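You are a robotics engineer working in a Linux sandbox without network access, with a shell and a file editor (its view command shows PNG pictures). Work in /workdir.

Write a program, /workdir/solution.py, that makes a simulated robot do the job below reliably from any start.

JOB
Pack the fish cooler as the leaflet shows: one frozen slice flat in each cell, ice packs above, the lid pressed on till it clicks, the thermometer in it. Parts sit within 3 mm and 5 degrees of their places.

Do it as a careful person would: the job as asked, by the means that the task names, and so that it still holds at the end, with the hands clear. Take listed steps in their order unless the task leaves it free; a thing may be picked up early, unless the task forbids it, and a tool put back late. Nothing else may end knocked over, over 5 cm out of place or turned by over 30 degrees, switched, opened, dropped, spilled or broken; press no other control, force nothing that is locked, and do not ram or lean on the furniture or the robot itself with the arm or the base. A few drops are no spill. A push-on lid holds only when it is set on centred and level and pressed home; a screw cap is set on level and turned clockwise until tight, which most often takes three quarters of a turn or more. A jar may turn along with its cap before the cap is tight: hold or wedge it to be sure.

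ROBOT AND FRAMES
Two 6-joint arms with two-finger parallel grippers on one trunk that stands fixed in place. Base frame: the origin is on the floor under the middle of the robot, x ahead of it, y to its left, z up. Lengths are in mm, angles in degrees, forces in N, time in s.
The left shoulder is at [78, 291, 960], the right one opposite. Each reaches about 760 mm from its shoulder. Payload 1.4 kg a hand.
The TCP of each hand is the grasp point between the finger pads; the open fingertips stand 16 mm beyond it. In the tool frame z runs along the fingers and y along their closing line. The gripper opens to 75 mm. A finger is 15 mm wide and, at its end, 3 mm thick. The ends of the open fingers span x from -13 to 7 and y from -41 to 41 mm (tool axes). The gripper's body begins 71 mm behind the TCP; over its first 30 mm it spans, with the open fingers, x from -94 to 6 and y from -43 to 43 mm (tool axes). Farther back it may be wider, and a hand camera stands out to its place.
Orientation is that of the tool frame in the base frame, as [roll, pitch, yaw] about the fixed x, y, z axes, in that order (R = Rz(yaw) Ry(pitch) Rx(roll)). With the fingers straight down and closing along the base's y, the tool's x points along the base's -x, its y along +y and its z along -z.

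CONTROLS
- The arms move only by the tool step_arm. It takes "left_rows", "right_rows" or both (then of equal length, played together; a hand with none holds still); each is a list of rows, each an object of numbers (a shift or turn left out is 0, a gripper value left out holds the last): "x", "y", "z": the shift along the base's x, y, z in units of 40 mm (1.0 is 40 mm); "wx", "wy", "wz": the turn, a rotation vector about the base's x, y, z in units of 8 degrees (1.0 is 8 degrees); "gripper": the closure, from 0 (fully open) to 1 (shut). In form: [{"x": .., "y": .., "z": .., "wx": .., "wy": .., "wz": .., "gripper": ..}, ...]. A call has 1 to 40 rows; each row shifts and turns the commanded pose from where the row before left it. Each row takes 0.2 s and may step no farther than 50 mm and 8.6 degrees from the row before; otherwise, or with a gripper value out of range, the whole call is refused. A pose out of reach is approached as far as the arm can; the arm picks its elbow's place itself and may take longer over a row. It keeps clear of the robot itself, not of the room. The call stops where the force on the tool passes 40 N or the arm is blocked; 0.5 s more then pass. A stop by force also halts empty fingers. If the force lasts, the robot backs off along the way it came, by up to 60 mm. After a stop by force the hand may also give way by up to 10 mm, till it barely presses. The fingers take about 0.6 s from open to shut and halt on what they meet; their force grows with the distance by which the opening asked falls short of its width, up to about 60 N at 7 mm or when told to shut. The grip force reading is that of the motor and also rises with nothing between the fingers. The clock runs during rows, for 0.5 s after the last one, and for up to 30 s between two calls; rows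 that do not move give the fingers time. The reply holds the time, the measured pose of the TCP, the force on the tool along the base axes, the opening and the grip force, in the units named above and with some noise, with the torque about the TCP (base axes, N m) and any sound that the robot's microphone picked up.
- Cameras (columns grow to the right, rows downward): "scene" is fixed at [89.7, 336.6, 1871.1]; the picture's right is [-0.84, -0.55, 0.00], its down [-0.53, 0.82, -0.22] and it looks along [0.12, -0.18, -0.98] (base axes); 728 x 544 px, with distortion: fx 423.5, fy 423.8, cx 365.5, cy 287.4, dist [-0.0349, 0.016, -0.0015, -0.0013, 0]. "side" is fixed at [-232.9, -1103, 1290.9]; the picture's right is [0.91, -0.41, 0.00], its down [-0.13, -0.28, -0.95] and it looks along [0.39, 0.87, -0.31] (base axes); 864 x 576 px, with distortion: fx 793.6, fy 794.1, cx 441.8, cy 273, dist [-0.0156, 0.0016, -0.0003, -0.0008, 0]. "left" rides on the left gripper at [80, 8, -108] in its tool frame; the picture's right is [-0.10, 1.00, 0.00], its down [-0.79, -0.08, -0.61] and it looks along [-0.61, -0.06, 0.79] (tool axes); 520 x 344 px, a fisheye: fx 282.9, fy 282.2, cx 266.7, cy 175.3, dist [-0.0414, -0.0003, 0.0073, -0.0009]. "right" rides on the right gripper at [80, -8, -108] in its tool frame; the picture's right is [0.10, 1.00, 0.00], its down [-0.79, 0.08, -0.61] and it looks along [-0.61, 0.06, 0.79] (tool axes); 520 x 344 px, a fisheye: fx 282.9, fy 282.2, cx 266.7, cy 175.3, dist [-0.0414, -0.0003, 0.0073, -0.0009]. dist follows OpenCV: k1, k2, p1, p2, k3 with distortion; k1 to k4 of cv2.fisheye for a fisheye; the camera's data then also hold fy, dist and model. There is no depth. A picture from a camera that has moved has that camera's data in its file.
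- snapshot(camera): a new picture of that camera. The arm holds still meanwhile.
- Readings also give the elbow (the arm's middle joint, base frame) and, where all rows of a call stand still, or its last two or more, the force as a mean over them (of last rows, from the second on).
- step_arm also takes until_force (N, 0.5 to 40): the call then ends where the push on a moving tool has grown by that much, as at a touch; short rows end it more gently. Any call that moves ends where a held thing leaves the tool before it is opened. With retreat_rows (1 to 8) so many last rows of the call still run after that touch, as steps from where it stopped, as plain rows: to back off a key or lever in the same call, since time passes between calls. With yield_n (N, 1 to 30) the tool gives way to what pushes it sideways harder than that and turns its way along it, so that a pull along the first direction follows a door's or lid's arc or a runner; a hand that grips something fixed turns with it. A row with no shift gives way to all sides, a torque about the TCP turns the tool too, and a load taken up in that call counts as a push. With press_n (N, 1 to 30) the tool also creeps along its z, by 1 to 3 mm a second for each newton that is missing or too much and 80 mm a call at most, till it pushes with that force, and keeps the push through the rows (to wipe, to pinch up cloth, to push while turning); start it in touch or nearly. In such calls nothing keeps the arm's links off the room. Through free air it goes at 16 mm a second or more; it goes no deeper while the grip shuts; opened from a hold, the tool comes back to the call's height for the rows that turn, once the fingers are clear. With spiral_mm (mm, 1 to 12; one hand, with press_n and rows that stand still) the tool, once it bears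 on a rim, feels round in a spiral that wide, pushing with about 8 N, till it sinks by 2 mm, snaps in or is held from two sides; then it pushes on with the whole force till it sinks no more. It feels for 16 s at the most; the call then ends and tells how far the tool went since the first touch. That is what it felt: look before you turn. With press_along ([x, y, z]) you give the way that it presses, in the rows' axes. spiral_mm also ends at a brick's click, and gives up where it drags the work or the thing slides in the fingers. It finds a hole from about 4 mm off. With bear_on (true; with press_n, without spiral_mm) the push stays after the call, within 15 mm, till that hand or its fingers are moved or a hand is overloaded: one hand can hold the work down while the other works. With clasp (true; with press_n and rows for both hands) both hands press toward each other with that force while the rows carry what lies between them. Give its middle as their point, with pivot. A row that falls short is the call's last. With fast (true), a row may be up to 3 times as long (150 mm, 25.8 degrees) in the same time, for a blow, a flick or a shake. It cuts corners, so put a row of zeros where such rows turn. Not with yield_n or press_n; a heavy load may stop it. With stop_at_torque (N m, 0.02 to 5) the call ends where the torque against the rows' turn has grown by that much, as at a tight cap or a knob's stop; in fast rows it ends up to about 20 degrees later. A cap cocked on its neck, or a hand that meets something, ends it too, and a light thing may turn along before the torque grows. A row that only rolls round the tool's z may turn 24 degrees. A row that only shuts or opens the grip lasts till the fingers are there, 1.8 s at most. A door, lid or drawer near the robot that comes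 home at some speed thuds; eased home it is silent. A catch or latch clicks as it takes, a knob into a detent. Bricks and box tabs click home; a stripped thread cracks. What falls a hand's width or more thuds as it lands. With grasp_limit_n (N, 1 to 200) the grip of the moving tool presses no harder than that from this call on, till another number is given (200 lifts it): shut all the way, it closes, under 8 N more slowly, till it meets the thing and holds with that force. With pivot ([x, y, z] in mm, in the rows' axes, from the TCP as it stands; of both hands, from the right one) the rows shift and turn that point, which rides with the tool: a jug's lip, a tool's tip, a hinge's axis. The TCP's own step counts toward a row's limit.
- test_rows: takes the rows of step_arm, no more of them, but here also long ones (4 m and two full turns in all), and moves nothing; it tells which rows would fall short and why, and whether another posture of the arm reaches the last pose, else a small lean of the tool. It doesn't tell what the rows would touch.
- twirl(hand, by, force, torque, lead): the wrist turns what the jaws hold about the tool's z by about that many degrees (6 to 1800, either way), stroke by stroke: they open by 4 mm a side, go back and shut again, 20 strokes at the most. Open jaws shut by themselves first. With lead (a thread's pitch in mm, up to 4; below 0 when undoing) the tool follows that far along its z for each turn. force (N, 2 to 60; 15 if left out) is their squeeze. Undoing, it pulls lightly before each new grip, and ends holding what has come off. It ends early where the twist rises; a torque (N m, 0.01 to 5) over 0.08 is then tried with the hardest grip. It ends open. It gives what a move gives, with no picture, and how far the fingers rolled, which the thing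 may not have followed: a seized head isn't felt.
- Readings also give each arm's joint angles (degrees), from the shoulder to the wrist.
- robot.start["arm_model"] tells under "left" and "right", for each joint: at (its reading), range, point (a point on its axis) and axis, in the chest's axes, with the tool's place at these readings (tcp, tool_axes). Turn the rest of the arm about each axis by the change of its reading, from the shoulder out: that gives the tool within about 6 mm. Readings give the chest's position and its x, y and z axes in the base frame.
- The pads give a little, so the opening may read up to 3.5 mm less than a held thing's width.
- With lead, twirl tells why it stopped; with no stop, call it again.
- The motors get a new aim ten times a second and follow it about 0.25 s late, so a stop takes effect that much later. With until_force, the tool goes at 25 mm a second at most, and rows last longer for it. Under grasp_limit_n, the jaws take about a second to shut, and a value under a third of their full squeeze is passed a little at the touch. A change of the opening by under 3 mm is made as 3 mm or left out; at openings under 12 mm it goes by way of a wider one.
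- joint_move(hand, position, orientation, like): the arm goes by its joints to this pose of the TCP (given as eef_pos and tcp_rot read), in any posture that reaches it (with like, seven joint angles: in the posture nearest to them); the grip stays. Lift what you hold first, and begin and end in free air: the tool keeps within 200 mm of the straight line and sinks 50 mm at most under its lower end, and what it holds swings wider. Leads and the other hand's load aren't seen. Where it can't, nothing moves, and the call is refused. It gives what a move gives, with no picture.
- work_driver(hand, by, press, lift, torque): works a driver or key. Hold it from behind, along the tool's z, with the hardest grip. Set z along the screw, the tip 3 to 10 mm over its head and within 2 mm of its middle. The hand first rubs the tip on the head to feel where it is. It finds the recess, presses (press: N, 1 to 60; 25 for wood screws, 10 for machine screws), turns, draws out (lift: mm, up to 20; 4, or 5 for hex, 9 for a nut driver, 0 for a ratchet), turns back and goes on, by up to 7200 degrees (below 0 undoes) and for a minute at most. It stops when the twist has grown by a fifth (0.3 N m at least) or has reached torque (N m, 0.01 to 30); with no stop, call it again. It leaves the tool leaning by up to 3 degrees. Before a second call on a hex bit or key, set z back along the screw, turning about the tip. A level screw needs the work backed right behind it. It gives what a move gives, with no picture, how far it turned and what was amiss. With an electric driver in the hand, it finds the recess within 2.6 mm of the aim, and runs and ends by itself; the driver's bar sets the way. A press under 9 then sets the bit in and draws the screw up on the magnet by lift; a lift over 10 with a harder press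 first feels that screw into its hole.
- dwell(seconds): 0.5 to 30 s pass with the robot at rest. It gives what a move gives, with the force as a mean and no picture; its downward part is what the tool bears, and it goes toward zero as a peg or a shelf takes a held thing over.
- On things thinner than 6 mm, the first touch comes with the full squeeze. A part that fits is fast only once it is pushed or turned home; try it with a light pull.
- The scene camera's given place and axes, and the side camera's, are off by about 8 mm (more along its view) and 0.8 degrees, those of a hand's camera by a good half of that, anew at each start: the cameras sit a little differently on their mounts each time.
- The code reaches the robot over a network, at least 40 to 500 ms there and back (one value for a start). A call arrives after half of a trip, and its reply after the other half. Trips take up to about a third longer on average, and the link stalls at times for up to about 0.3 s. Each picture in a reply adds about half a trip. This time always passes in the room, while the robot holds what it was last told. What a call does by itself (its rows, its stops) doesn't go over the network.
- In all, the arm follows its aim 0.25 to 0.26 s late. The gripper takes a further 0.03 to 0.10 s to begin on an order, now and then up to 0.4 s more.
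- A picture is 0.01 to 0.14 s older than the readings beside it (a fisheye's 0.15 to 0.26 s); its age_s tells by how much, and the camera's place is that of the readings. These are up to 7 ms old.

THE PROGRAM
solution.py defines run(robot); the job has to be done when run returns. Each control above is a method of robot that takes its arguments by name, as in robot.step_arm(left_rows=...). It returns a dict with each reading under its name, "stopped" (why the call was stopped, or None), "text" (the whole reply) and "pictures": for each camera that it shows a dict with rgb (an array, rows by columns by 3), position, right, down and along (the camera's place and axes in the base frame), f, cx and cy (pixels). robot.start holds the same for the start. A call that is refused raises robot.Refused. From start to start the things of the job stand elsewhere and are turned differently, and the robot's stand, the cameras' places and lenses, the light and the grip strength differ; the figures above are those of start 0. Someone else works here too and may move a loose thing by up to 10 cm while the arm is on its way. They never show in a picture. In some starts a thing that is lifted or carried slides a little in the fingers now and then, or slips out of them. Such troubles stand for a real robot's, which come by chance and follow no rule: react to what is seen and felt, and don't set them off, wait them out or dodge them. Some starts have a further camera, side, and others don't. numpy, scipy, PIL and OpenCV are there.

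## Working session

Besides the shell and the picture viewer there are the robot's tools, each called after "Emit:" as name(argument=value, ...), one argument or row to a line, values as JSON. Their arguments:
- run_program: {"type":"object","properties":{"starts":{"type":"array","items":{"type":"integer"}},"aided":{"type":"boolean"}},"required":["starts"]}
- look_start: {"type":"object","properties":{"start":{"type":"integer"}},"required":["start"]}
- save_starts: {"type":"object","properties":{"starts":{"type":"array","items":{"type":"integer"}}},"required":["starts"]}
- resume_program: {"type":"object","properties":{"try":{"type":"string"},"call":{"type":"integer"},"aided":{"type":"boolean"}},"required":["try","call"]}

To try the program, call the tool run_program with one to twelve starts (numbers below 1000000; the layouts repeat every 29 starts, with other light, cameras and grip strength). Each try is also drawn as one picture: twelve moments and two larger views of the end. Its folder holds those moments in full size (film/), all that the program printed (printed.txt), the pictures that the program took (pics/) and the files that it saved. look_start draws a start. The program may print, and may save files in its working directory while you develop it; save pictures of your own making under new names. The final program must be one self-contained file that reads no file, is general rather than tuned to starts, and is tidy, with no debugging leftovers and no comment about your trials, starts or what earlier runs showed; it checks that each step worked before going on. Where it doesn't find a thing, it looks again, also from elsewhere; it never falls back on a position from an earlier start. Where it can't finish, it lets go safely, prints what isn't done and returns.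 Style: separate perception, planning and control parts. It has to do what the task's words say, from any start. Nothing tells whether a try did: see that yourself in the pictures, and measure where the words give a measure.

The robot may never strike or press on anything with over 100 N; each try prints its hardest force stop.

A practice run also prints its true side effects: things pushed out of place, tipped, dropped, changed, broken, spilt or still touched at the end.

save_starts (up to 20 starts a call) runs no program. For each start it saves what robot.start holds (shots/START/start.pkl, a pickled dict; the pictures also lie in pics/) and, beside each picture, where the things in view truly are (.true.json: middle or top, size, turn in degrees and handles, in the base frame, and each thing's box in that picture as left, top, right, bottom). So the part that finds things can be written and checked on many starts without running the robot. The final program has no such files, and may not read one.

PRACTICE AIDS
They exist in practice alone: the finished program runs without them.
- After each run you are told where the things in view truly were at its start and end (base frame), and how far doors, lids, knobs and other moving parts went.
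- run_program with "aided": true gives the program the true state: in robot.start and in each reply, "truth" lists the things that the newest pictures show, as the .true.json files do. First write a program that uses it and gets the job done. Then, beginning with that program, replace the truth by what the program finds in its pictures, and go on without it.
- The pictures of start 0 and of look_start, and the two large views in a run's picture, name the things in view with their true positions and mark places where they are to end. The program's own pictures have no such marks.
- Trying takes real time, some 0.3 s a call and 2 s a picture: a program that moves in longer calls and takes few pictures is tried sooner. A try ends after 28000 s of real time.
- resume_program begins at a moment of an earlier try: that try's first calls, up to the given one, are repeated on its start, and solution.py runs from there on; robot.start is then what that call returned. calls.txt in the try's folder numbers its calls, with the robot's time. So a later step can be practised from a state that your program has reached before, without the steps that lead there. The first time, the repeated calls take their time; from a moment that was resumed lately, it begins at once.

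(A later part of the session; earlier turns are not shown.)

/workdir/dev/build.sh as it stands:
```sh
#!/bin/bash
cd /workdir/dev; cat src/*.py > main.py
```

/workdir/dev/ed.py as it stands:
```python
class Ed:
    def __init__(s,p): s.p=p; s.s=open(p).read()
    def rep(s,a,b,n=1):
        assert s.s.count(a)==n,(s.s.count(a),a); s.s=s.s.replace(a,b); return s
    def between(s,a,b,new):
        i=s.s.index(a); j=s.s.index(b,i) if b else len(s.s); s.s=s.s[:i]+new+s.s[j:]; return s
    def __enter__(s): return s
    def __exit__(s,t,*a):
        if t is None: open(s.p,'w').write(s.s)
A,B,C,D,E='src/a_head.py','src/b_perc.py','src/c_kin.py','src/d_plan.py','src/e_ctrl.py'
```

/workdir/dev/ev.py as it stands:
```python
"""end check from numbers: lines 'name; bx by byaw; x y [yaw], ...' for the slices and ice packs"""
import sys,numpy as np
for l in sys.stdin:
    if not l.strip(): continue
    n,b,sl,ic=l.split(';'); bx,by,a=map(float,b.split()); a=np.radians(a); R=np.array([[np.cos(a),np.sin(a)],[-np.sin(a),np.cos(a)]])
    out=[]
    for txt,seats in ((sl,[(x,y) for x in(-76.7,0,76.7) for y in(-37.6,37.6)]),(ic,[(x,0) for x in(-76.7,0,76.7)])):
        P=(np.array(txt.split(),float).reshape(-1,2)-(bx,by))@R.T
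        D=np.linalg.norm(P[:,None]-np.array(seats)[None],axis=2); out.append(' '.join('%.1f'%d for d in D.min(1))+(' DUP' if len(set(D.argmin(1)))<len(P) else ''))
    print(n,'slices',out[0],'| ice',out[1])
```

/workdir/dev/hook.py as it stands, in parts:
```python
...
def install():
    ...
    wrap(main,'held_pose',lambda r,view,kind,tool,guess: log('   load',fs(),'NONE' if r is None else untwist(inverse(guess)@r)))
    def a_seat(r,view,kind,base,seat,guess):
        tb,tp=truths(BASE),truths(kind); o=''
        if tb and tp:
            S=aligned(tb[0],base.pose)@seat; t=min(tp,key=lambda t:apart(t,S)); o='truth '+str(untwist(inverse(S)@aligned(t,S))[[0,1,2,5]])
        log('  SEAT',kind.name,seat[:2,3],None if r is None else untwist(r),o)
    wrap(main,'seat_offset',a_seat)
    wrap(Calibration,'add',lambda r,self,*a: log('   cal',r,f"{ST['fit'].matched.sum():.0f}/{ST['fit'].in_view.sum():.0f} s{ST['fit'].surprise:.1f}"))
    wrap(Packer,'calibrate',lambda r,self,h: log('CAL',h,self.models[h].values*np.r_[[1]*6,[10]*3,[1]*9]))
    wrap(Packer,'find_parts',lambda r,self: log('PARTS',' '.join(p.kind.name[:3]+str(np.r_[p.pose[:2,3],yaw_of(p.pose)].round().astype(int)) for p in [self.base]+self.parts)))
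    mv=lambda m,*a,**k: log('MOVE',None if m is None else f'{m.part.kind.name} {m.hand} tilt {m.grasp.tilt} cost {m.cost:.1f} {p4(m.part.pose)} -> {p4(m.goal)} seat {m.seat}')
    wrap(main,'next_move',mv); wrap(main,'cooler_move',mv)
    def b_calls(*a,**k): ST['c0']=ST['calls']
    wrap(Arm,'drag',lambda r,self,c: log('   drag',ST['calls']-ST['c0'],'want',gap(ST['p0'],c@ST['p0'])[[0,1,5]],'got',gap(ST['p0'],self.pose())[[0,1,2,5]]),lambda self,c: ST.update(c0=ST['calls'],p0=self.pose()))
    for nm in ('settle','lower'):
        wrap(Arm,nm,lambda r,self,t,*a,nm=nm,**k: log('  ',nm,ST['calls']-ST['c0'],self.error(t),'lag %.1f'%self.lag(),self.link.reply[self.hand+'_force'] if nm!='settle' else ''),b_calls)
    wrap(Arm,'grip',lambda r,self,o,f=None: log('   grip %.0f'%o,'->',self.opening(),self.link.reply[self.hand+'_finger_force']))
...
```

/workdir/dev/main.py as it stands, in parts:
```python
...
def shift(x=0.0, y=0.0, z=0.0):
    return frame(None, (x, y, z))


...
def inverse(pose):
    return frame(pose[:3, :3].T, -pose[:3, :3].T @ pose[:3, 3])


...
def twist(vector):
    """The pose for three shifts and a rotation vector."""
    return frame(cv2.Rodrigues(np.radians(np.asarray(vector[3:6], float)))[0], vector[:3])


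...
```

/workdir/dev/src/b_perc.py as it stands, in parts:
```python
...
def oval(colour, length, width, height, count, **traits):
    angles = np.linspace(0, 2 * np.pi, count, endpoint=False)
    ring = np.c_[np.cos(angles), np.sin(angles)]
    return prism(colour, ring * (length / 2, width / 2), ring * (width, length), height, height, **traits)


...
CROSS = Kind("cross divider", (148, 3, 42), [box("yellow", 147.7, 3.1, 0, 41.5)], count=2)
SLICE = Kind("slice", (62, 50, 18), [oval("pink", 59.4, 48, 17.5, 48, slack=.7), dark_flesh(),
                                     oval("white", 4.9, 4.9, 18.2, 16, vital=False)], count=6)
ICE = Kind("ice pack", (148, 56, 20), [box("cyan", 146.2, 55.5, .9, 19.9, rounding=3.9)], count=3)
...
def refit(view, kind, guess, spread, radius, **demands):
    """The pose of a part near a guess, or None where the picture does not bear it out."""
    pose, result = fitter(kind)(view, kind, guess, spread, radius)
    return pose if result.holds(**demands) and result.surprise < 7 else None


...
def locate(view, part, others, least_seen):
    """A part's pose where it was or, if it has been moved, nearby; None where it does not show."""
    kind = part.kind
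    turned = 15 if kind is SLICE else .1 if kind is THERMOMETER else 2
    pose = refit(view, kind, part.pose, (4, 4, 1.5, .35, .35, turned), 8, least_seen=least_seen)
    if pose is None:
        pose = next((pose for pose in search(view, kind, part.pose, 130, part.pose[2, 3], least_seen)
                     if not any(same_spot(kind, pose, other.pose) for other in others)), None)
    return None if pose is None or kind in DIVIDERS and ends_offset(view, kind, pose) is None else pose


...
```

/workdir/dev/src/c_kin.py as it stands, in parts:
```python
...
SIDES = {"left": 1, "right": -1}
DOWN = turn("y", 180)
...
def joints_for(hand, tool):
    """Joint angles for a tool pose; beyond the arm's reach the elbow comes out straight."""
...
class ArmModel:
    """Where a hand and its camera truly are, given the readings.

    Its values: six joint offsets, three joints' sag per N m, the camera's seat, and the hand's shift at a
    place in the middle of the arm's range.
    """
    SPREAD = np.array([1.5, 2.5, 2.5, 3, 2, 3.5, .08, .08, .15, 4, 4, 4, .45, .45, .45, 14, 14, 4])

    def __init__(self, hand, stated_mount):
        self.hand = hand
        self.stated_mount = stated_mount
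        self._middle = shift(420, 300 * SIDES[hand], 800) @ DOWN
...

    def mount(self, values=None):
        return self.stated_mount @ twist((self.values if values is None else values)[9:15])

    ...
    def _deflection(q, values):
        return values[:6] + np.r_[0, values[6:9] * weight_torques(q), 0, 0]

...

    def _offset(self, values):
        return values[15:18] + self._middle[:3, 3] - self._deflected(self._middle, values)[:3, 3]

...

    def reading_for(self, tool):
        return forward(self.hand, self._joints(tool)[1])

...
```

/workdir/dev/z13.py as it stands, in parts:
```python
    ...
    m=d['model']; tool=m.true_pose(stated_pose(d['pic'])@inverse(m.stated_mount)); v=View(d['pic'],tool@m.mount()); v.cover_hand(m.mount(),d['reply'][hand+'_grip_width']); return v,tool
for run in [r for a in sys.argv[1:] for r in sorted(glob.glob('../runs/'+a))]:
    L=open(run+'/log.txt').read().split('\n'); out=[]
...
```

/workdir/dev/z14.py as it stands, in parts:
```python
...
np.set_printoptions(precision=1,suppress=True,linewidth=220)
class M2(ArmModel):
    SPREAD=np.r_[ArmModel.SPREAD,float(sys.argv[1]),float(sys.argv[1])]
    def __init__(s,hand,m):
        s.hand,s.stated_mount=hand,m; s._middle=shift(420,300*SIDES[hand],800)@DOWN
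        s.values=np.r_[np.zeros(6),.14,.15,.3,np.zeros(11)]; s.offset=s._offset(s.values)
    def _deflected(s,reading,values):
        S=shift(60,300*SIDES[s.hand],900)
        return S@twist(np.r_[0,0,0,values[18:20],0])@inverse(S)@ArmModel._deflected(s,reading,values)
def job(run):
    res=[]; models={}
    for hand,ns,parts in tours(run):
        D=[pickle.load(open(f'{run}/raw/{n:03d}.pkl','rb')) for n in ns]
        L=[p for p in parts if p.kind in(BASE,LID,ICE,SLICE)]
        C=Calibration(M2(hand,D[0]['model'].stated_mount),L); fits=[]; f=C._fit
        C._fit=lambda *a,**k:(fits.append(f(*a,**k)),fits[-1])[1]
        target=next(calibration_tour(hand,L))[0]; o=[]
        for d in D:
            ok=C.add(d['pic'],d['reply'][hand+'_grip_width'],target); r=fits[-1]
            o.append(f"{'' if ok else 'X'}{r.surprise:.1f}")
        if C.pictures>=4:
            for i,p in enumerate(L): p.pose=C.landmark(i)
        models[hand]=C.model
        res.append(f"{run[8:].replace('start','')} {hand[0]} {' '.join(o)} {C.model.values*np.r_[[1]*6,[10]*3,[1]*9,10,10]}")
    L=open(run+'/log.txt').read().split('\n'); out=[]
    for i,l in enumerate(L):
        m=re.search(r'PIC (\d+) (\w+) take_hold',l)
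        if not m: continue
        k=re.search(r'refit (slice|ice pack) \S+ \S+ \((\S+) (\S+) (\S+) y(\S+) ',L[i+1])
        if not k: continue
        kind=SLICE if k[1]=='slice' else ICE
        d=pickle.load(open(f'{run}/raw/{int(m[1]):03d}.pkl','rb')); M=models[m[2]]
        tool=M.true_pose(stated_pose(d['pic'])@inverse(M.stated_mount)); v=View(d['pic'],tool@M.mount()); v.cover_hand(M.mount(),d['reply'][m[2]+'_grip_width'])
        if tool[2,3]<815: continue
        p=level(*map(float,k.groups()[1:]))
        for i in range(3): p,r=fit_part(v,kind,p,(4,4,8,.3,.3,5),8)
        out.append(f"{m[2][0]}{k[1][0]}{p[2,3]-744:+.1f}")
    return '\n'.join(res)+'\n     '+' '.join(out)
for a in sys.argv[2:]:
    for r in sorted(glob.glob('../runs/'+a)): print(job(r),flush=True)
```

```bash
cd /workdir/dev; export OMP_NUM_THREADS=1 OPENBLAS_NUM_THREADS=1; python3 - <<'EOF'
from ed import *
with Ed(C) as e:
    e.between('''    Its values: six joint offsets''','''    def mount(self''','''    Its values: six joint offsets, three joints' sag per N m, the camera's seat, the hand's shift at a place
    in the middle of the arm's range, and the lean of the arm's stand.
    """
    TYPICAL = np.r_[np.zeros(6), .04, .13, .28, np.zeros(9), 0, -1]
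    SPREAD = np.array([1.5, 2.5, 2.5, 3, 2, 3.5, .06, .08, .15, 4, 4, 4, .45, .45, .45, 14, 14, 4, .3, .5])

    def __init__(self, hand, stated_mount):
        self.hand = hand
        self.stated_mount = stated_mount
        self._middle = shift(420, 300 * SIDES[hand], 800) @ DOWN
        self.values, self.stand = self.TYPICAL, self._stand(self.TYPICAL)
        self.setbacks = Counter()

''')
    e.between('''    def _offset(self''','''    def reading_for''','''    def _stand(self, values):
        lean = twist(np.r_[0, 0, 0, values[18:20], 0])
        middle = lean @ self._deflected(self._middle, values)
        return shift(*values[15:18] + self._middle[:3, 3] - middle[:3, 3]) @ lean

    def adopt(self, values):
        self.values, self.stand = values, self._stand(values)

    def true_pose(self, reading, values=None):
        if values is None:
            return self.stand @ self._deflected(reading, self.values)
        return self._stand(values) @ self._deflected(reading, values)

    def _joints(self, tool):
        true = joints_for(self.hand, inverse(self.stand) @ tool)
        first = true - self._deflection(true, self.values)
        return true, true - self._deflection(first, self.values)

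''')
with Ed(B) as e:
    e.rep('oval("pink", 59.4, 48, 17.5','oval("pink", 59.9, 48.4, 17.5')
EOF
grep -n "\.offset" src/c_kin.py; ./build.sh; python3 - <<'EOF'
s=open('/workdir/dev/z14.py').read()
i=s.index('class M2'); j=s.index('def job')
s=s[:i]+'M2=ArmModel\n'+s[j:]
s=s.replace('sys.argv[2:]','sys.argv[1:]')
open('/workdir/dev/z14.py','w').write(s)
s=open('/workdir/dev/hook.py').read()
s=s.replace("np.r_[[1]*6,[10]*3,[1]*9]","np.r_[[1]*6,[10]*3,[1]*9,10,10]")
open('/workdir/dev/hook.py','w').write(s)
EOF
timeout 570 python3 z14.py 042_start203 042_start214 042_start219 042_start108 035_start105 035_start113 035_start115 035_start117 | cut -c1-200
```

```text
042_203 r 1.3 2.4 1.9 2.2 2.0 2.1 1.2 X1.2 [  0.3  -0.   -0.    0.6   0.9  -1.1   0.6   1.1   2.7  -0.    0.   -0.8  -0.3  -0.5  -0.1   3.6  10.8  -0.1  -0.8 -11.4]
042_203 l 1.8 1.7 1.2 1.7 2.6 1.5 1.5 1.8 X1.0 1.3 [ -0.1   0.7  -0.5   2.4  -0.5   5.3   0.3   1.5   3.5  -0.4  -1.5  -4.1  -0.1   0.4  -0.2   2.9  13.4   0.    1.2 -13.8]
     ls+1.5 ls+1.7 ls+2.1 ls+2.0 ls+1.2 ls+1.7 ls+1.5 ls+2.3 rs-1.4 ls-0.3 rs-0.8 ls-0.7 li+1.1 li+0.7 ri+0.7
042_214 r 2.5 2.5 2.2 2.4 2.3 1.9 2.1 2.7 [ 0.1 -0.4 -0.5 -1.7  1.7  3.2  0.5  1.   2.1 -0.1  0.2 -0.  -0.3 -0.2  0.1 10.7 22.5 -1.3  1.2 -7.1]
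042_214 l 2.4 1.7 1.7 1.6 2.8 1.7 2.0 2.0 2.5 1.4 [ -0.4   0.2  -0.6   0.8  -1.2   1.5   0.5   1.1   2.1  -2.6   0.3 -13.7  -0.4   0.2  -0.4  11.9  23.6  -1.5  -0.1 -12.1]
     ls+0.6 ls+0.4 ls+0.7 ls+0.8 ls+1.2 ls-1.4 rs-1.6 ls-1.4 li+0.1 li-0.4 ri-0.4 li+0.2
042_219 r 1.1 2.7 2.4 2.3 1.7 2.6 2.7 3.2 [-0.5 -0.6 -0.8  3.4  0.4 -2.6  0.5  0.7  2.  -4.1 -1.1  0.5  0.2  0.3 -0.6 -2.  -1.1 -0.8 -1.3 -9.6]
042_219 l 1.3 2.0 2.8 1.9 2.1 2.3 1.7 1.6 1.5 2.4 [ -0.6   0.3  -0.6   0.8  -0.6  -2.5   0.4   0.9   2.8  -2.6   1.2  -4.6   0.1  -0.   -0.1   0.3  -0.2  -2.    1.3 -14.2]
     ls+0.4 ls+0.2 ls-0.1 ls+0.4 ls+0.0 ls-1.7 li+0.2 li-0.5 ri+0.5 li+0.1
042_108 r 2.3 3.5 2.1 2.2 2.6 2.3 [ -0.2   0.2  -0.3  -1.1  -1.7  -1.5   0.3   1.    1.9  -2.3   5.5  -4.9  -0.1   0.1  -0.1  11.7 -14.2  -1.   -3.  -11.9]
042_108 l 2.0 2.0 1.4 1.6 1.8 1.7 1.9 X0.4 2.0 2.3 [  0.1   0.4  -0.6  -2.5   0.2  -0.9   0.3   1.2   2.6   3.1   3.8  -3.5  -0.5  -0.4   0.3   9.5 -13.   -1.2  -0.9  -9.7]
     ls+1.6 ls+1.6 ls+0.9 ls+1.4 ls+0.9 rs-0.5 ls-0.8 li+0.1 ri+0.3 li+0.8 ri-0.1 li+0.6
035_105 r 2.3 X4.8 5.3 3.5 3.9 4.6 3.9 3.3 [  0.1  -2.2   5.3  -5.7   0.7   1.2  -1.1   1.2   1.7   4.    2.1   5.2  -0.2   0.1  -0.2  -4.2  16.6  -0.4  -5.1 -17. ]
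035_105 r 1.9 5.2 3.0 3.7 5.9 3.0 3.0 [-0.6  0.3  1.4 -2.5  1.8  0.1 -1.7  0.1 -0.7  4.3  2.1  5.5 -0.1 -0.  -0.1 -4.9 17.8 -5.5  3.4 -5.2]
035_105 l 1.9 3.1 2.2 2.4 2.3 2.2 1.5 1.1 2.2 3.4 [ -0.5  -0.1  -0.2   1.1  -0.2   1.    0.6   1.1   3.4  -2.2  -3.2  -4.7   0.1   0.2  -0.    3.3  16.4  -1.1   0.5 -10.9]
     ls-1.9 ls+1.0 ls+0.3 rs+1.8 ls+0.3 rs-5.1 ls-0.9 rs-0.7 ls-1.4 li-0.5 ri-0.6 li-0.1 ri+2.2 li+0.4
035_113 r 2.4 2.5 2.8 2.0 1.4 3.8 3.0 1.3 [  0.1  -0.3   0.2  -0.9   0.4  -4.4   0.4   0.8   1.6   1.8   4.1  -6.7   0.1   0.2  -0.   18.8  14.4  -2.2   0.3 -10. ]
035_113 l 1.7 1.9 2.7 2.2 1.6 1.8 1.9 1.8 1.5 2.4 [ 0.2  0.  -0.8  1.5 -0.1 -0.1  0.5  1.1  2.3  0.8  1.1 -3.9 -0.1  0.1 -0.  16.3 15.6 -1.2  0.4 -7.8]
     rs-0.4 rs+0.3 rs+0.0 rs+0.4 ls+0.3 rs+0.3 ls-0.1 rs-0.8 ls-1.9 ri-0.4 ri-1.0 ri-0.7 li-1.1
035_115 r 1.3 1.8 1.9 2.1 1.4 3.5 1.8 2.8 [ 0.7  0.2 -0.2  2.1 -0.7  1.1  0.4  1.   2.  -0.1  0.1 -6.6 -0.2  0.  -0.5 14.1 -3.1 -1.3 -0.8 -6.4]
035_115 l 1.7 1.5 2.5 2.4 2.4 1.9 1.1 2.2 1.8 1.5 [ 0.5  0.5 -0.  -1.3 -1.5 -2.   0.3  1.   2.  -2.7 -6.2 -5.8 -0.1  0.5 -0.2  4.2 -2.  -0.9  1.  -9.7]
     ls+1.6 ls-1.0 rs-1.5 rs+0.6 ls+0.8 rs+0.5 ls-0.5 rs+1.1 ls+1.1 li+0.4 ri+0.5 ri-0.2
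035_117 r 1.5 1.8 3.2 2.1 2.3 4.2 2.7 2.5 [ 0.9 -0.5 -0.4  0.5  1.9  0.   0.5  0.6  2.   1.8  3.5  1.8 -0.   0.2  0.3 -4.4  6.7 -0.6 -0.5 -8. ]
035_117 l 2.3 2.9 1.2 3.2 2.5 2.3 2.1 2.4 0.8 2.2 [  0.5  -0.   -0.6  -1.1   0.1   4.7   0.6   1.2   2.9   6.2   0.2   8.9  -0.6   0.2   0.4  -9.1   9.   -0.9   0.4 -11.4]
     ls-0.4 ls+1.0 ls+1.1 ls-1.1 ls+1.0 ls+1.0 li+1.2 li+0.8 li-0.1
```

```bash
cd /workdir/dev; export OMP_NUM_THREADS=1 OPENBLAS_NUM_THREADS=1; python3 - <<'EOF'
from ed import *
with Ed(C) as e:
    e.rep(".06, .08, .15, 4, 4, 4, .45",".06, .08, .15, 4, 4, 6, .45")
    e.rep("np.r_[np.zeros(6), .04, .13, .28, np.zeros(9), 0, -1]","np.r_[np.zeros(6), .04, .11, .25, np.zeros(9), 0, -1]")
with Ed(B) as e:
    e.rep('''    pose = refit(view, kind, part.pose, (4, 4, 1.5, .35, .35, turned), 8, least_seen=least_seen)
''','''    spread = (4, 4, 3 if kind in (SLICE, ICE) else 1.5, .35, .35, turned)
    pose = refit(view, kind, part.pose, spread, 8, least_seen=least_seen)
''')
EOF
./build.sh; python3 st1.py '042*' | cut -c1-200 | head -30; grep -h "SEAT ice" ../runs/042*/log.txt | cut -c1-150 | head -40
```

```text
slice 36 slides 33 first meas rms [1.86 1.   0.82] mean [ 1.21 -0.12 -0.59]
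  final meas rms [0.69 0.61 0.65] true rms [0.82 0.77 0.78] diff mean [-0.06  0.15  0.02] sd [0.56 0.42 0.47]
  meas dist pct [0.93 1.04 1.17 1.22 1.26] true [0.99 1.37 1.62 1.79 1.91] max |true| [1.7 1.4 1. ]
  slope true on meas [0.87, 1.03]
ice 17 slides 14 first meas rms [0.87 1.38 0.31] mean [-0.31 -0.72 -0.1 ]
  final meas rms [0.74 0.85 0.33] true rms [1.05 1.03 0.42] diff mean [ 0.07  0.03 -0.01] sd [0.61 0.43 0.36]
  meas dist pct [1.12 1.34 1.43 1.55 1.64] true [1.41 1.73 2.22 2.23 2.24] max |true| [2.  1.8 1. ]
  slope true on meas [1.17, 1.11]
[855/1190s]   SEAT ice pack [-76.7   0. ] [ 0.6 -2.2 -0.1 -0.  -0.  -0.4] truth [ 0.8 -2.5  0.   0. ]
[857/1192s]   SEAT ice pack [-76.7   0. ] [ 1.  -2.2 -0.1 -0.  -0.1 -0.4] truth [ 0.8 -2.5  0.   0. ]
[881/1223s]   SEAT ice pack [-76.7   0. ] [ 0.8 -2.2 -0.  -0.  -0.1 -0.3] truth [ 0.8 -2.5  0.   0. ]
[883/1224s]   SEAT ice pack [-76.7   0. ] [ 1.  -2.3 -0.  -0.  -0.1 -0.4] truth [ 0.8 -2.5  0.   0. ]
[909/1258s]   SEAT ice pack [-76.7   0. ] [ 0.8 -1.7 -0.1 -0.  -0.  -0.4] truth [ 0.8 -2.5  0.   0. ]
[911/1260s]   SEAT ice pack [-76.7   0. ] [ 0.3 -1.7  0.  -0.  -0.  -0.4] truth [ 0.8 -2.5  0.   0. ]
[941/1298s]   SEAT ice pack [-76.7   0. ] [-0.1 -0.3 -0.  -0.  -0.  -0.3] truth [ 0.7 -0.5  0.   0. ]
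[1026/1417s]   SEAT ice pack [0. 0.] [-0.6 -2.1  0.   0.   0.   0. ] truth [-0.9 -2.1  0.   0. ]
[1028/1419s]   SEAT ice pack [0. 0.] [-0.5 -2.2  0.   0.   0.   0.1] truth [-0.9 -2.1  0.   0. ]
[1056/1453s]   SEAT ice pack [0. 0.] [-0.5 -1.3 -0.  -0.   0.1  0.2] truth [-0.9 -1.1  0.   0. ]
[1058/1454s]   SEAT ice pack [0. 0.] [-0.9 -1.3  0.   0.  -0.   0. ] truth [-0.9 -1.1  0.   0. ]
[1143/1575s]   SEAT ice pack [-76.7   0. ] [-0.2 -0.3 -0.  -0.  -0.  -0.3] truth [ 0.7 -0.5  0.   0. ]
[1145/1577s]   SEAT ice pack [0. 0.] [-0.7 -1.2  0.   0.  -0.   0. ] truth [-0.9 -1.1  0.   0. ]
[1147/1579s]   SEAT ice pack [0. 0.] [-0.6 -1.2  0.   0.  -0.   0.1] truth [-0.9 -1.1  0.   0. ]
[1149/1581s]   SEAT ice pack [76.7  0. ] [-0.9 -0.3  0.   0.  -0.  -0.3] truth [-0.7  0.5  0.   0. ]
[807/1360s]   SEAT ice pack [0. 0.] [-1.   1.7 -0.  -0.   0.  -0.2] truth [-2.  1.  0.  0.]
[809/1362s]   SEAT ice pack [0. 0.] [-1.   1.7  0.   0.  -0.  -0.3] truth [-2.  1.  0.  0.]
[839/1405s]   SEAT ice pack [0. 0.] [-1.   1.8 -0.  -0.  -0.  -0.2] truth [-2.  1.  0.  0.]
[841/1407s]   SEAT ice pack [0. 0.] [-1.   1.8 -0.  -0.  -0.  -0.2] truth [-2.  1.  0.  0.]
[869/1448s]   SEAT ice pack [0. 0.] [-0.8  0.9 -0.   0.  -0.  -0.2] truth [-1.  1.  0.  0.]
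[871/1450s]   SEAT ice pack [0. 0.] [-0.9  0.8 -0.   0.  -0.  -0.2] truth [-1.  1.  0.  0.]
[922/1528s]   SEAT ice pack [-76.7   0. ] [-0.2 -0.  -0.1 -0.   0.1 -0.2] truth [-0.3 -0.7  0.   0. ]
[1012/1671s]   SEAT ice pack [0. 0.] [-0.5  0.7 -0.1  0.   0.  -0.2] truth [-1.  1.  0.  0.]
[1016/1682s]   SEAT ice pack [-76.7   0. ] [-0.4  0.  -0.  -0.   0.  -0.3] truth [-0.3 -0.7  0.   0. ]
[1019/1693s]   SEAT ice pack [76.7  0. ] [-1.   1.  -0.   0.   0.  -0.1] truth [-0.7  0.7  0.   0. ]
[1021/1695s]   SEAT ice pack [76.7  0. ] [-1.   1.1 -0.   0.   0.  -0.1] truth [-0.7  0.7  0.   0. ]
[1004/1654s]   SEAT ice pack [0. 0.] [-0.5  0.7  0.   0.  -0.  -0.2] truth [-1.  1.  0.  0.]
[1059/1738s]   SEAT ice pack [76.7  0. ] [ 1.  -1.4 -0.1  0.  -0.1  0.2] truth [ 1.  -1.3  0.   0. ]
[1061/1740s]   SEAT ice pack [76.7  0. ] [ 1.  -1.5 -0.1  0.  -0.   0.1] truth [ 1.  -1.3  0.   0. ]
[1089/1782s]   SEAT ice pack [76.7  0. ] [ 1.  -1.3 -0.  -0.  -0.1  0.3] truth [ 1.  -1.3  0.   0. ]
[1091/1785s]   SEAT ice pack [76.7  0. ] [ 1.  -1.4 -0.   0.  -0.   0.2] truth [ 1.  -1.3  0.   0. ]
[1118/1826s]   SEAT ice pack [76.7  0. ] [ 0.6 -1.  -0.   0.  -0.   0.3] truth [ 0.  -1.3  0.   0. ]
[654/921s]   SEAT ice pack [-76.7   0. ] [ 1.  -2.5 -0.1 -0.  -0.  -0.6] truth [ 0.9 -2.7  0.  -1. ]
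[656/922s]   SEAT ice pack [-76.7   0. ] [ 1.  -2.5 -0.   0.  -0.  -0.7] truth [ 0.9 -2.7  0.  -1. ]
[681/952s]   SEAT ice pack [-76.7   0. ] [ 0.7 -1.2 -0.  -0.   0.  -0.6] truth [ 0.  -1.6  0.  -0. ]
[683/954s]   SEAT ice pack [-76.7   0. ] [ 0.5 -1.3  0.   0.  -0.  -0.7] truth [ 0.  -1.6  0.  -0. ]
[731/1013s]   SEAT ice pack [0. 0.] [-1.  -1.5  0.  -0.  -0.   0.3] truth [-1.3 -1.8  0.   1. ]
[733/1015s]   SEAT ice pack [0. 0.] [-1.  -1.5  0.1 -0.  -0.   0.5] truth [-1.3 -1.8  0.   1. ]
[758/1047s]   SEAT ice pack [0. 0.] [-1.  -1.4 -0.  -0.  -0.   0.5] truth [-1.3 -1.8  0.   1. ]
[760/1049s]   SEAT ice pack [0. 0.] [-1.  -1.5  0.   0.  -0.1  0.5] truth [-1.3 -1.8  0.   1. ]
```

Emit:
run_program(
  starts=[203,105,206,213,215,217],
  aided=true,
)

```text
start 203: the program ran to its end; ended at 1630 s after 991 calls; force stops 0; side effects: none; picture: runs/043_start203/film.png
truly, at the start (base frame, mm): blue cooler base middle [415.0, 180.0, 771.0], turned -90.0 degrees; long divider middle [314.0, 478.0, 756.0], turned -89.0 degrees; cross divider middle [273.0, 523.0, 765.0], turned -89.0 degrees; cross divider middle [233.0, 523.0, 765.0], turned -89.0 degrees; frozen fish slice middle [249.0, -39.0, 753.0], turned -78.0 degrees; frozen fish slice middle [256.0, -130.0, 753.0], turned -92.0 degrees; frozen fish slice middle [256.0, -243.0, 753.0], turned 120.0 degrees; frozen fish slice middle [331.0, -32.0, 753.0], turned -95.0 degrees; frozen fish slice middle [338.0, -124.0, 753.0], turned -81.0 degrees; frozen fish slice middle [346.0, -215.0, 753.0], turned 90.0 degrees; ice pack middle [461.0, -22.0, 754.0], turned -86.0 degrees; ice pack middle [468.0, -114.0, 754.0], turned -86.0 degrees; ice pack middle [475.0, -206.0, 754.0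], turned -86.0 degrees; round thermometer middle [255.0, 388.0, 761.0], turned -89.0 degrees; white cooler lid middle [442.0, 480.0, 762.0], turned -89.0 degrees; right fish tray middle [382.0, -121.0, 745.0], turned -86.0 degrees
truly, at the end (base frame, mm): blue cooler base middle [415.0, 182.0, 771.0], turned -90.0 degrees; long divider middle [415.0, 182.0, 764.0], turned 90.0 degrees; cross divider middle [414.0, 144.0, 773.0], turned 180.0 degrees; cross divider middle [415.0, 221.0, 773.0], turned 180.0 degrees; frozen fish slice middle [379.0, 258.0, 761.0], turned -90.0 degrees; frozen fish slice middle [377.0, 183.0, 761.0], turned -90.0 degrees; frozen fish slice middle [453.0, 259.0, 761.0], turned 90.0 degrees; frozen fish slice middle [453.0, 106.0, 761.0], turned -90.0 degrees; frozen fish slice middle [453.0, 181.0, 761.0], turned -91.0 degrees; frozen fish slice middle [378.0, 105.0, 761.0], turned 90.0 degrees; ice pack middle [416.0, 182.0, 786.0], turned -90.0 degrees; ice pack middle [414.0, 259.0, 786.0], turned -90.0 degrees; ice pack middle [413.0, 106.0, 786.0], turned -90.0 degrees; round thermometer middle [415.0, 182.0, 813.0], turned -91.0 degrees; white cooler lid middle [415.0, 182.0, 816.0], turned -90.0 degrees; left fish tray middle [373.0, 479.0, 752.0], turned -89.0 degrees
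LEFT []

start 105: the program ran to its end; ended at 1474 s after 1231 calls; force stops 0; side effects: none; picture: runs/043_start105/film.png
truly, at the start (base frame, mm): blue cooler base middle [565.0, 230.0, 771.0], turned -90.0 degrees; long divider middle [471.0, 529.0, 756.0], turned -87.0 degrees; cross divider middle [429.0, 572.0, 765.0], turned -87.0 degrees; cross divider middle [389.0, 570.0, 765.0], turned -87.0 degrees; frozen fish slice middle [404.0, 16.0, 753.0], turned -82.0 degrees; frozen fish slice middle [404.0, -76.0, 753.0], turned -96.0 degrees; frozen fish slice middle [404.0, -168.0, 753.0], turned -87.0 degrees; frozen fish slice middle [487.0, 16.0, 753.0], turned -99.0 degrees; frozen fish slice middle [487.0, -76.0, 753.0], turned -85.0 degrees; frozen fish slice middle [488.0, -168.0, 753.0], turned 86.0 degrees; ice pack middle [617.0, 16.0, 754.0], turned -90.0 degrees; ice pack middle [617.0, -76.0, 754.0], turned -90.0 degrees; ice pack middle [617.0, -168.0, 754.0], turned -90.0 degrees; round thermometer middle [417.0, 436.0, 761.0], turned -87.0 degrees; white cooler lid middle [599.0, 537.0, 762.0], turned -87.0 degrees; left fish tray middle [531.0, 533.0, 752.0], turned -87.0 degrees
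truly, at the end (base frame, mm): blue cooler base middle [544.0, 234.0, 771.0], turned -90.0 degrees; long divider middle [545.0, 234.0, 764.0], turned -90.0 degrees; cross divider middle [544.0, 196.0, 773.0], turned 180.0 degrees; cross divider middle [545.0, 272.0, 773.0], turned 180.0 degrees; frozen fish slice middle [507.0, 159.0, 761.0], turned -91.0 degrees; frozen fish slice middle [508.0, 235.0, 761.0], turned -91.0 degrees; frozen fish slice middle [583.0, 310.0, 761.0], turned -90.0 degrees; frozen fish slice middle [508.0, 311.0, 761.0], turned -91.0 degrees; frozen fish slice middle [583.0, 235.0, 761.0], turned -90.0 degrees; frozen fish slice middle [582.0, 158.0, 761.0], turned 90.0 degrees; ice pack middle [545.0, 156.0, 786.0], turned -90.0 degrees; ice pack middle [546.0, 232.0, 786.0], turned -90.0 degrees; ice pack middle [546.0, 309.0, 786.0], turned -90.0 degrees; round thermometer middle [545.0, 234.0, 814.0], turned -91.0 degrees; white cooler lid middle [545.0, 234.0, 817.0], turned -90.0 degrees; left fish tray middle [532.0, 533.0, 752.0], turned -87.0 degrees
Setback: the slice is not under the hand.
Setback: the slice does not lie as expected.
Setback: the ice pack does not lie as expected.
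LEFT []

start 206: the program ran to its end; ended at 1655 s after 1077 calls; force stops 0; side effects: none; picture: runs/043_start206/film.png
truly, at the start (base frame, mm): blue cooler base middle [525.0, 174.0, 771.0], turned -96.0 degrees; long divider middle [413.0, 478.0, 756.0], turned -91.0 degrees; cross divider middle [374.0, 524.0, 765.0], turned -91.0 degrees; cross divider middle [334.0, 525.0, 765.0], turned -91.0 degrees; frozen fish slice middle [351.0, -60.0, 753.0], turned -79.0 degrees; frozen fish slice middle [357.0, -151.0, 753.0], turned -93.0 degrees; frozen fish slice middle [362.0, -243.0, 753.0], turned -84.0 degrees; frozen fish slice middle [434.0, -55.0, 753.0], turned -96.0 degrees; frozen fish slice middle [439.0, -147.0, 753.0], turned -82.0 degrees; frozen fish slice middle [445.0, -238.0, 753.0], turned 89.0 degrees; ice pack middle [564.0, -47.0, 754.0], turned -87.0 degrees; ice pack middle [570.0, -139.0, 754.0], turned -87.0 degrees; ice pack middle [575.0, -231.0, 754.0], turned -87.0 degrees; round thermometer middle [351.0, 390.0, 761.0], turned -91.0 degrees; white cooler lid middle [541.0, 475.0, 762.0], turned -91.0 degrees; left fish tray middle [473.0, 477.0, 752.0], turned -91.0 degrees
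truly, at the end (base frame, mm): blue cooler base middle [526.0, 173.0, 771.0], turned -96.0 degrees; long divider middle [526.0, 174.0, 764.0], turned -96.0 degrees; cross divider middle [523.0, 136.0, 773.0], turned 174.0 degrees; cross divider middle [531.0, 212.0, 773.0], turned 174.0 degrees; frozen fish slice middle [480.0, 101.0, 761.0], turned -97.0 degrees; frozen fish slice middle [563.0, 170.0, 761.0], turned -96.0 degrees; frozen fish slice middle [496.0, 252.0, 761.0], turned -96.0 degrees; frozen fish slice middle [555.0, 93.0, 761.0], turned -96.0 degrees; frozen fish slice middle [488.0, 176.0, 761.0], turned -96.0 degrees; frozen fish slice middle [573.0, 245.0, 761.0], turned 84.0 degrees; ice pack middle [518.0, 96.0, 786.0], turned -96.0 degrees; ice pack middle [527.0, 174.0, 786.0], turned -96.0 degrees; ice pack middle [535.0, 249.0, 786.0], turned -96.0 degrees; round thermometer middle [527.0, 174.0, 814.0], turned -96.0 degrees; white cooler lid middle [526.0, 173.0, 817.0], turned -96.0 degrees; left fish tray middle [473.0, 477.0, 752.0], turned -91.0 degrees
Setback: the slice is not under the hand.
Setback: the slice does not lie as expected.
LEFT []

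start 213: the program ran to its end; ended at 1634 s after 1067 calls; force stops 0; side effects: none; picture: runs/043_start213/film.png
truly, at the start (base frame, mm): blue cooler base middle [415.0, 180.0, 771.0], turned -90.0 degrees; long divider middle [325.0, 478.0, 756.0], turned -91.0 degrees; cross divider middle [285.0, 524.0, 765.0], turned -91.0 degrees; cross divider middle [245.0, 525.0, 765.0], turned -91.0 degrees; frozen fish slice middle [251.0, -20.0, 753.0], turned -81.0 degrees; frozen fish slice middle [252.0, -112.0, 753.0], turned -95.0 degrees; frozen fish slice middle [253.0, -204.0, 753.0], turned -86.0 degrees; frozen fish slice middle [333.0, -19.0, 753.0], turned -98.0 degrees; frozen fish slice middle [335.0, -111.0, 753.0], turned -84.0 degrees; frozen fish slice middle [337.0, -203.0, 753.0], turned 87.0 degrees; ice pack middle [464.0, -17.0, 754.0], turned -89.0 degrees; ice pack middle [465.0, -109.0, 754.0], turned -89.0 degrees; ice pack middle [466.0, -201.0, 754.0], turned -89.0 degrees; round thermometer middle [263.0, 389.0, 761.0], turned -91.0 degrees; white cooler lid middle [453.0, 477.0, 762.0], turned -91.0 degrees; right fish tray middle [378.0, -110.0, 745.0], turned -89.0 degrees
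truly, at the end (base frame, mm): blue cooler base middle [416.0, 182.0, 771.0], turned -90.0 degrees; cross divider middle [416.0, 221.0, 773.0], turned 180.0 degrees; cross divider middle [415.0, 143.0, 773.0], turned 180.0 degrees; frozen fish slice middle [379.0, 259.0, 761.0], turned -89.0 degrees; frozen fish slice middle [453.0, 105.0, 761.0], turned -90.0 degrees; frozen fish slice middle [453.0, 259.0, 761.0], turned -90.0 degrees; frozen fish slice middle [453.0, 183.0, 761.0], turned -90.0 degrees; frozen fish slice middle [377.0, 183.0, 761.0], turned -91.0 degrees; frozen fish slice middle [378.0, 106.0, 761.0], turned 90.0 degrees; ice pack middle [417.0, 182.0, 786.0], turned -90.0 degrees; ice pack middle [414.0, 259.0, 786.0], turned -90.0 degrees; ice pack middle [415.0, 107.0, 786.0], turned -90.0 degrees; round thermometer middle [415.0, 182.0, 813.0], turned -91.0 degrees; white cooler lid middle [416.0, 182.0, 816.0], turned -90.0 degrees; left fish tray middle [384.0, 478.0, 752.0], turned -91.0 degrees
Setback: the cooler is not where it was.
Setback: the cooler is not where it was.
LEFT []

start 215: the program ran to its end; ended at 1242 s after 1026 calls; force stops 0; side effects: none; picture: runs/043_start215/film.png
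truly, at the start (base frame, mm): blue cooler base middle [456.0, 222.0, 771.0], turned -87.0 degrees; long divider middle [361.0, 537.0, 756.0], turned -91.0 degrees; cross divider middle [322.0, 583.0, 765.0], turned -91.0 degrees; cross divider middle [282.0, 584.0, 765.0], turned -91.0 degrees; frozen fish slice middle [314.0, 3.0, 753.0], turned -83.0 degrees; frozen fish slice middle [312.0, -88.0, 753.0], turned -97.0 degrees; frozen fish slice middle [310.0, -180.0, 753.0], turned -88.0 degrees; frozen fish slice middle [397.0, 2.0, 753.0], turned -100.0 degrees; frozen fish slice middle [395.0, -90.0, 753.0], turned -86.0 degrees; frozen fish slice middle [410.0, -197.0, 753.0], turned 177.0 degrees; ice pack middle [528.0, -1.0, 754.0], turned -91.0 degrees; ice pack middle [526.0, -93.0, 754.0], turned -91.0 degrees; ice pack middle [524.0, -185.0, 754.0], turned -91.0 degrees; round thermometer middle [299.0, 448.0, 761.0], turned -91.0 degrees; white cooler lid middle [489.0, 535.0, 762.0], turned -91.0 degrees; right fish tray middle [439.0, -91.0, 745.0], turned -91.0 degrees
truly, at the end (base frame, mm): blue cooler base middle [458.0, 220.0, 771.0], turned -87.0 degrees; long divider middle [458.0, 220.0, 764.0], turned -87.0 degrees; cross divider middle [460.0, 181.0, 773.0], turned -177.0 degrees; cross divider middle [456.0, 259.0, 773.0], turned -177.0 degrees; frozen fish slice middle [499.0, 145.0, 761.0], turned -88.0 degrees; frozen fish slice middle [425.0, 141.0, 761.0], turned -87.0 degrees; frozen fish slice middle [491.0, 297.0, 761.0], turned -87.0 degrees; frozen fish slice middle [496.0, 221.0, 761.0], turned -87.0 degrees; frozen fish slice middle [420.0, 216.0, 761.0], turned -87.0 degrees; frozen fish slice middle [416.0, 293.0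, 761.0], turned -87.0 degrees; ice pack middle [461.0, 142.0, 786.0], turned -87.0 degrees; ice pack middle [460.0, 220.0, 786.0], turned -87.0 degrees; ice pack middle [455.0, 296.0, 786.0], turned -87.0 degrees; round thermometer middle [459.0, 220.0, 813.0], turned -86.0 degrees; white cooler lid middle [458.0, 220.0, 816.0], turned -87.0 degrees; left fish tray middle [421.0, 536.0, 752.0], turned -91.0 degrees
LEFT []

start 217: the program ran to its end; ended at 1580 s after 1056 calls; force stops 0; side effects: none; picture: runs/043_start217/film.png
truly, at the start (base frame, mm): blue cooler base middle [458.0, 107.0, 771.0], turned -91.0 degrees; long divider middle [382.0, 430.0, 756.0], turned -90.0 degrees; cross divider middle [342.0, 475.0, 765.0], turned -90.0 degrees; cross divider middle [302.0, 475.0, 765.0], turned -90.0 degrees; frozen fish slice middle [302.0, -96.0, 753.0], turned -81.0 degrees; frozen fish slice middle [303.0, -188.0, 753.0], turned -95.0 degrees; frozen fish slice middle [305.0, -280.0, 753.0], turned -86.0 degrees; frozen fish slice middle [385.0, -94.0, 753.0], turned -98.0 degrees; frozen fish slice middle [387.0, -186.0, 753.0], turned -84.0 degrees; frozen fish slice middle [389.0, -278.0, 753.0], turned 87.0 degrees; ice pack middle [515.0, -92.0, 754.0], turned -89.0 degrees; ice pack middle [517.0, -184.0, 754.0], turned -89.0 degrees; ice pack middle [519.0, -276.0, 754.0], turned -89.0 degrees; round thermometer middle [322.0, 340.0, 761.0], turned -90.0 degrees; white cooler lid middle [510.0, 430.0, 762.0], turned -90.0 degrees; left fish tray middle [442.0, 430.0, 752.0], turned -90.0 degrees
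truly, at the end (base frame, mm): blue cooler base middle [459.0, 108.0, 771.0], turned -92.0 degrees; long divider middle [459.0, 108.0, 764.0], turned 88.0 degrees; cross divider middle [459.0, 70.0, 773.0], turned 178.0 degrees; cross divider middle [461.0, 147.0, 773.0], turned 178.0 degrees; frozen fish slice middle [497.0, 106.0, 761.0], turned -92.0 degrees; frozen fish slice middle [424.0, 184.0, 761.0], turned -92.0 degrees; frozen fish slice middle [420.0, 32.0, 761.0], turned -91.0 degrees; frozen fish slice middle [498.0, 183.0, 761.0], turned -92.0 degrees; frozen fish slice middle [421.0, 109.0, 761.0], turned -92.0 degrees; frozen fish slice middle [495.0, 31.0, 761.0], turned 89.0 degrees; ice pack middle [462.0, 185.0, 786.0], turned -92.0 degrees; ice pack middle [456.0, 32.0, 786.0], turned -92.0 degrees; ice pack middle [459.0, 109.0, 786.0], turned -92.0 degrees; round thermometer middle [458.0, 107.0, 813.0], turned -92.0 degrees; white cooler lid middle [459.0, 108.0, 816.0], turned -92.0 degrees; left fish tray middle [442.0, 430.0, 752.0], turned -90.0 degrees
LEFT []
```

```bash
cd /workdir/dev; python3 ev.py <<'EOF'
203; 415 182 -90; 379 258 377 183 453 259 453 106 453 181 378 105; 416 182 414 259 413 106
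105; 544 234 -90; 507 159 508 235 583 310 508 311 583 235 582 158; 545 156 546 232 546 309
206; 526 173 -96; 480 101 563 170 496 252 555 93 488 176 573 245; 518 96 527 174 535 249
213; 416 182 -90; 379 259 453 105 453 259 453 183 377 183 378 106; 417 182 414 259 415 107
215; 458 220 -87; 499 145 425 141 491 297 496 221 420 216 416 293; 461 142 460 220 455 296
217; 459 108 -92; 497 106 424 184 420 32 498 183 421 109 495 31; 462 185 456 32 459 109
EOF
for r in 105 206 213; do echo == $r; grep -B7 SETBACK ../runs/043_start$r/log.txt | cut -c1-160; done; python3 st1.py '043*'
```

```text
203 slices 1.7 1.1 0.5 0.8 1.1 0.7 | ice 1.0 1.0 2.1
105 slices 1.8 1.9 1.6 1.6 1.7 0.8 | ice 1.6 2.8 2.6
206 slices 0.7 1.0 1.4 0.4 1.1 1.6 | ice 0.7 1.4 1.0
213 slices 0.7 0.7 0.7 1.2 1.7 0.8 | ice 1.0 2.0 2.0
215 slices 0.7 0.7 1.7 1.1 2.1 1.7 | ice 1.7 2.0 1.2
217 slices 0.8 2.0 1.4 1.3 0.5 1.5 | ice 0.5 0.7 1.0
== 105
[656/820s] MOVE slice right tilt 10 cost 2.3 (486.4 -153.1 744.0 y-3.8 l0.0) -> (438.3 -68.1 744.0 y0.0 l0.0) seat None
[658/825s]    grip 66 -> 65.9 0.1
[660/829s] PIC 84 right take_hold
[660/829s]    refit slice m48/48/48 s0.3 (487.0 -152.5 743.6 y-4.6 l0.0) d[ 0.6  0.6 -0.4  0.  -0.  -0.8]
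[661/830s]    settle 0 [-0.2  0.1 -2.3 -0.1  0.3 -0.2] lag 1.7 
[662/830s] PIC 85 right take_hold
[662/830s]    refit slice m0/48/48 s0.0 NONE
[662/830s] SETBACK the slice is not under the hand
[663/833s] STATE 663 slice
[663/833s] MOVE slice right tilt 15 cost 2.4 (487.0 -152.5 743.6 y-4.6 l0.0) -> (438.3 -68.1 744.0 y0.0 l0.0) seat None
[663/833s]    grip 66 -> 65.9 0.0
[665/835s] PIC 86 right take_hold
[665/835s]    refit slice m0/48/48 s0.0 NONE
[665/835s]    refit slice m45/48/48 s0.3 (453.9 -96.6 743.5 y-2.0 l0.1) d[-1.1 -0.1 -0.1  0.  -0.1 -2. ]
[665/835s] SETBACK the slice does not lie as expected
--
[859/1051s]    refit slice m29/29/48 s0.2 (510.3 252.2 752.4 y178.8 l0.1) d[-0.5  0.2 -0.  -0.  -0.   0.3]
[859/1051s]   SEAT slice [ 0.  37.6] [-0.7 -1.2 -0.  -0.  -0.  -0.2] truth [-0.6 -1.   0.  -1. ]
[859/1051s] STATE 859 ice pack
[859/1051s] MOVE ice pack left tilt 38 cost 5.6 (618.0 29.8 744.0 y-0.6 l0.0) -> (-76.7 0.0 36.0 y-90.0 l0.0) seat 0
[860/1052s]    grip 72 -> 72.0 0.0
[862/1055s] PIC 114 left take_hold
[862/1055s]    refit ice pack m83/84/102 s0.7 (620.2 30.3 745.1 y-0.4 l0.1) d[ 2.2  0.6  1.1  0.  -0.1  0.2]
[862/1055s] SETBACK the ice pack does not lie as expected
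== 206
[262/432s] MOVE slice left tilt 10 cost 0.4 (321.2 -56.1 744.0 y11.4 l0.0) -> (-76.7 37.6 12.0 y-90.0 l0.0) seat 1
[263/434s]    grip 66 -> 65.6 0.0
[265/438s] PIC 38 left take_hold
[265/438s]    refit slice m48/48/48 s0.2 (321.1 -56.5 744.4 y11.3 l0.0) d[-0.2 -0.4  0.4  0.   0.  -0.1]
[267/442s]    settle 1 [ 0.2  0.2 -0.3 -0.   0.2 -0.1] lag 2.9 
[268/442s] PIC 39 left take_hold
[268/442s]    refit slice m0/48/48 s0.9 NONE
[268/442s] SETBACK the slice is not under the hand
--
[269/445s]    grip 66 -> 65.6 0.1
[271/447s] PIC 40 left take_hold
[271/447s]    refit slice m4/48/48 s1.5 NONE
[271/447s]    refit slice m48/48/48 s0.2 (327.1 -148.6 744.6 y-2.5 l0.0) d[ 0.1 -0.1  0.2 -0.   0.  -2.5]
[271/447s]    refit slice m48/48/48 s0.3 (404.9 -51.8 744.4 y-5.3 l0.0) d[-0.3  0.7  0.  -0.  -0.   4.7]
[271/447s]    refit slice m46/46/48 s0.4 (334.9 -83.9 744.6 y13.9 l0.0) d[-0.6 -1.2  0.3 -0.   0.  -6.1]
[271/447s]    refit slice m26/26/48 s1.0 (410.2 -144.0 744.4 y8.8 l0.0) d[ 0.7  2.7  0.1  0.   0.  18.8]
[271/447s] SETBACK the slice does not lie as expected
== 213
[347/554s]    lower 2 [-0.7  0.9  0.7  0.1 -0.1  0.2] lag -0.6 [-1.9, 1.1, 3.0]
[348/556s]    settle 1 [-0.  -0.5  0.1  0.1 -0.  -0. ] lag -0.5 
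[350/559s]    grip 0 -> 49.0 19.7
[353/566s] PIC 50 right place
[353/566s]    load m33/33/48 s0.5 [-0.5 -0.  -0.2 -0.   0.8 -0.1]
[353/566s]    refit base m5/117/182 s0.8 NONE
[353/566s]    refit base m50/106/182 s1.0 NONE
[353/566s] SETBACK the cooler is not where it was
[355/569s] PIC 51 right place
[355/569s]    load m33/33/48 s0.3 [-0.4 -0.1 -0.3 -0.   0.2 -0. ]
[355/569s]    refit base m63/145/182 s2.3 NONE
[355/569s]    refit base m78/134/182 s1.5 NONE
[355/569s] SETBACK the cooler is not where it was
slice 36 slides 32 first meas rms [1.18 0.85 0.38] mean [ 0.17 -0.12 -0.05]
  final meas rms [0.6  0.65 0.37] true rms [0.7  0.95 0.58] diff mean [ 0.24 -0.03  0.21] sd [0.58 0.56 0.47]
  meas dist pct [0.9  1.09 1.17 1.3  1.34] true [1.08 1.47 1.69 1.75 1.99] max |true| [1.6 1.9 1. ]
  slope true on meas [0.65, 1.19]
ice 18 slides 2 first meas rms [0.68 0.97 0.19] mean [ 0.08 -0.1   0.01]
  final meas rms [0.62 0.85 0.21] true rms [1.2  0.79 0.24] diff mean [0.23 0.11 0.05] sd [0.71 0.66 0.2 ]
  meas dist pct [1.1  1.23 1.39 1.56 1.63] true [1.06 1.83 2.15 2.31 2.39] max |true| [2.  1.7 1. ]
  slope true on meas [1.64, 0.62]
```

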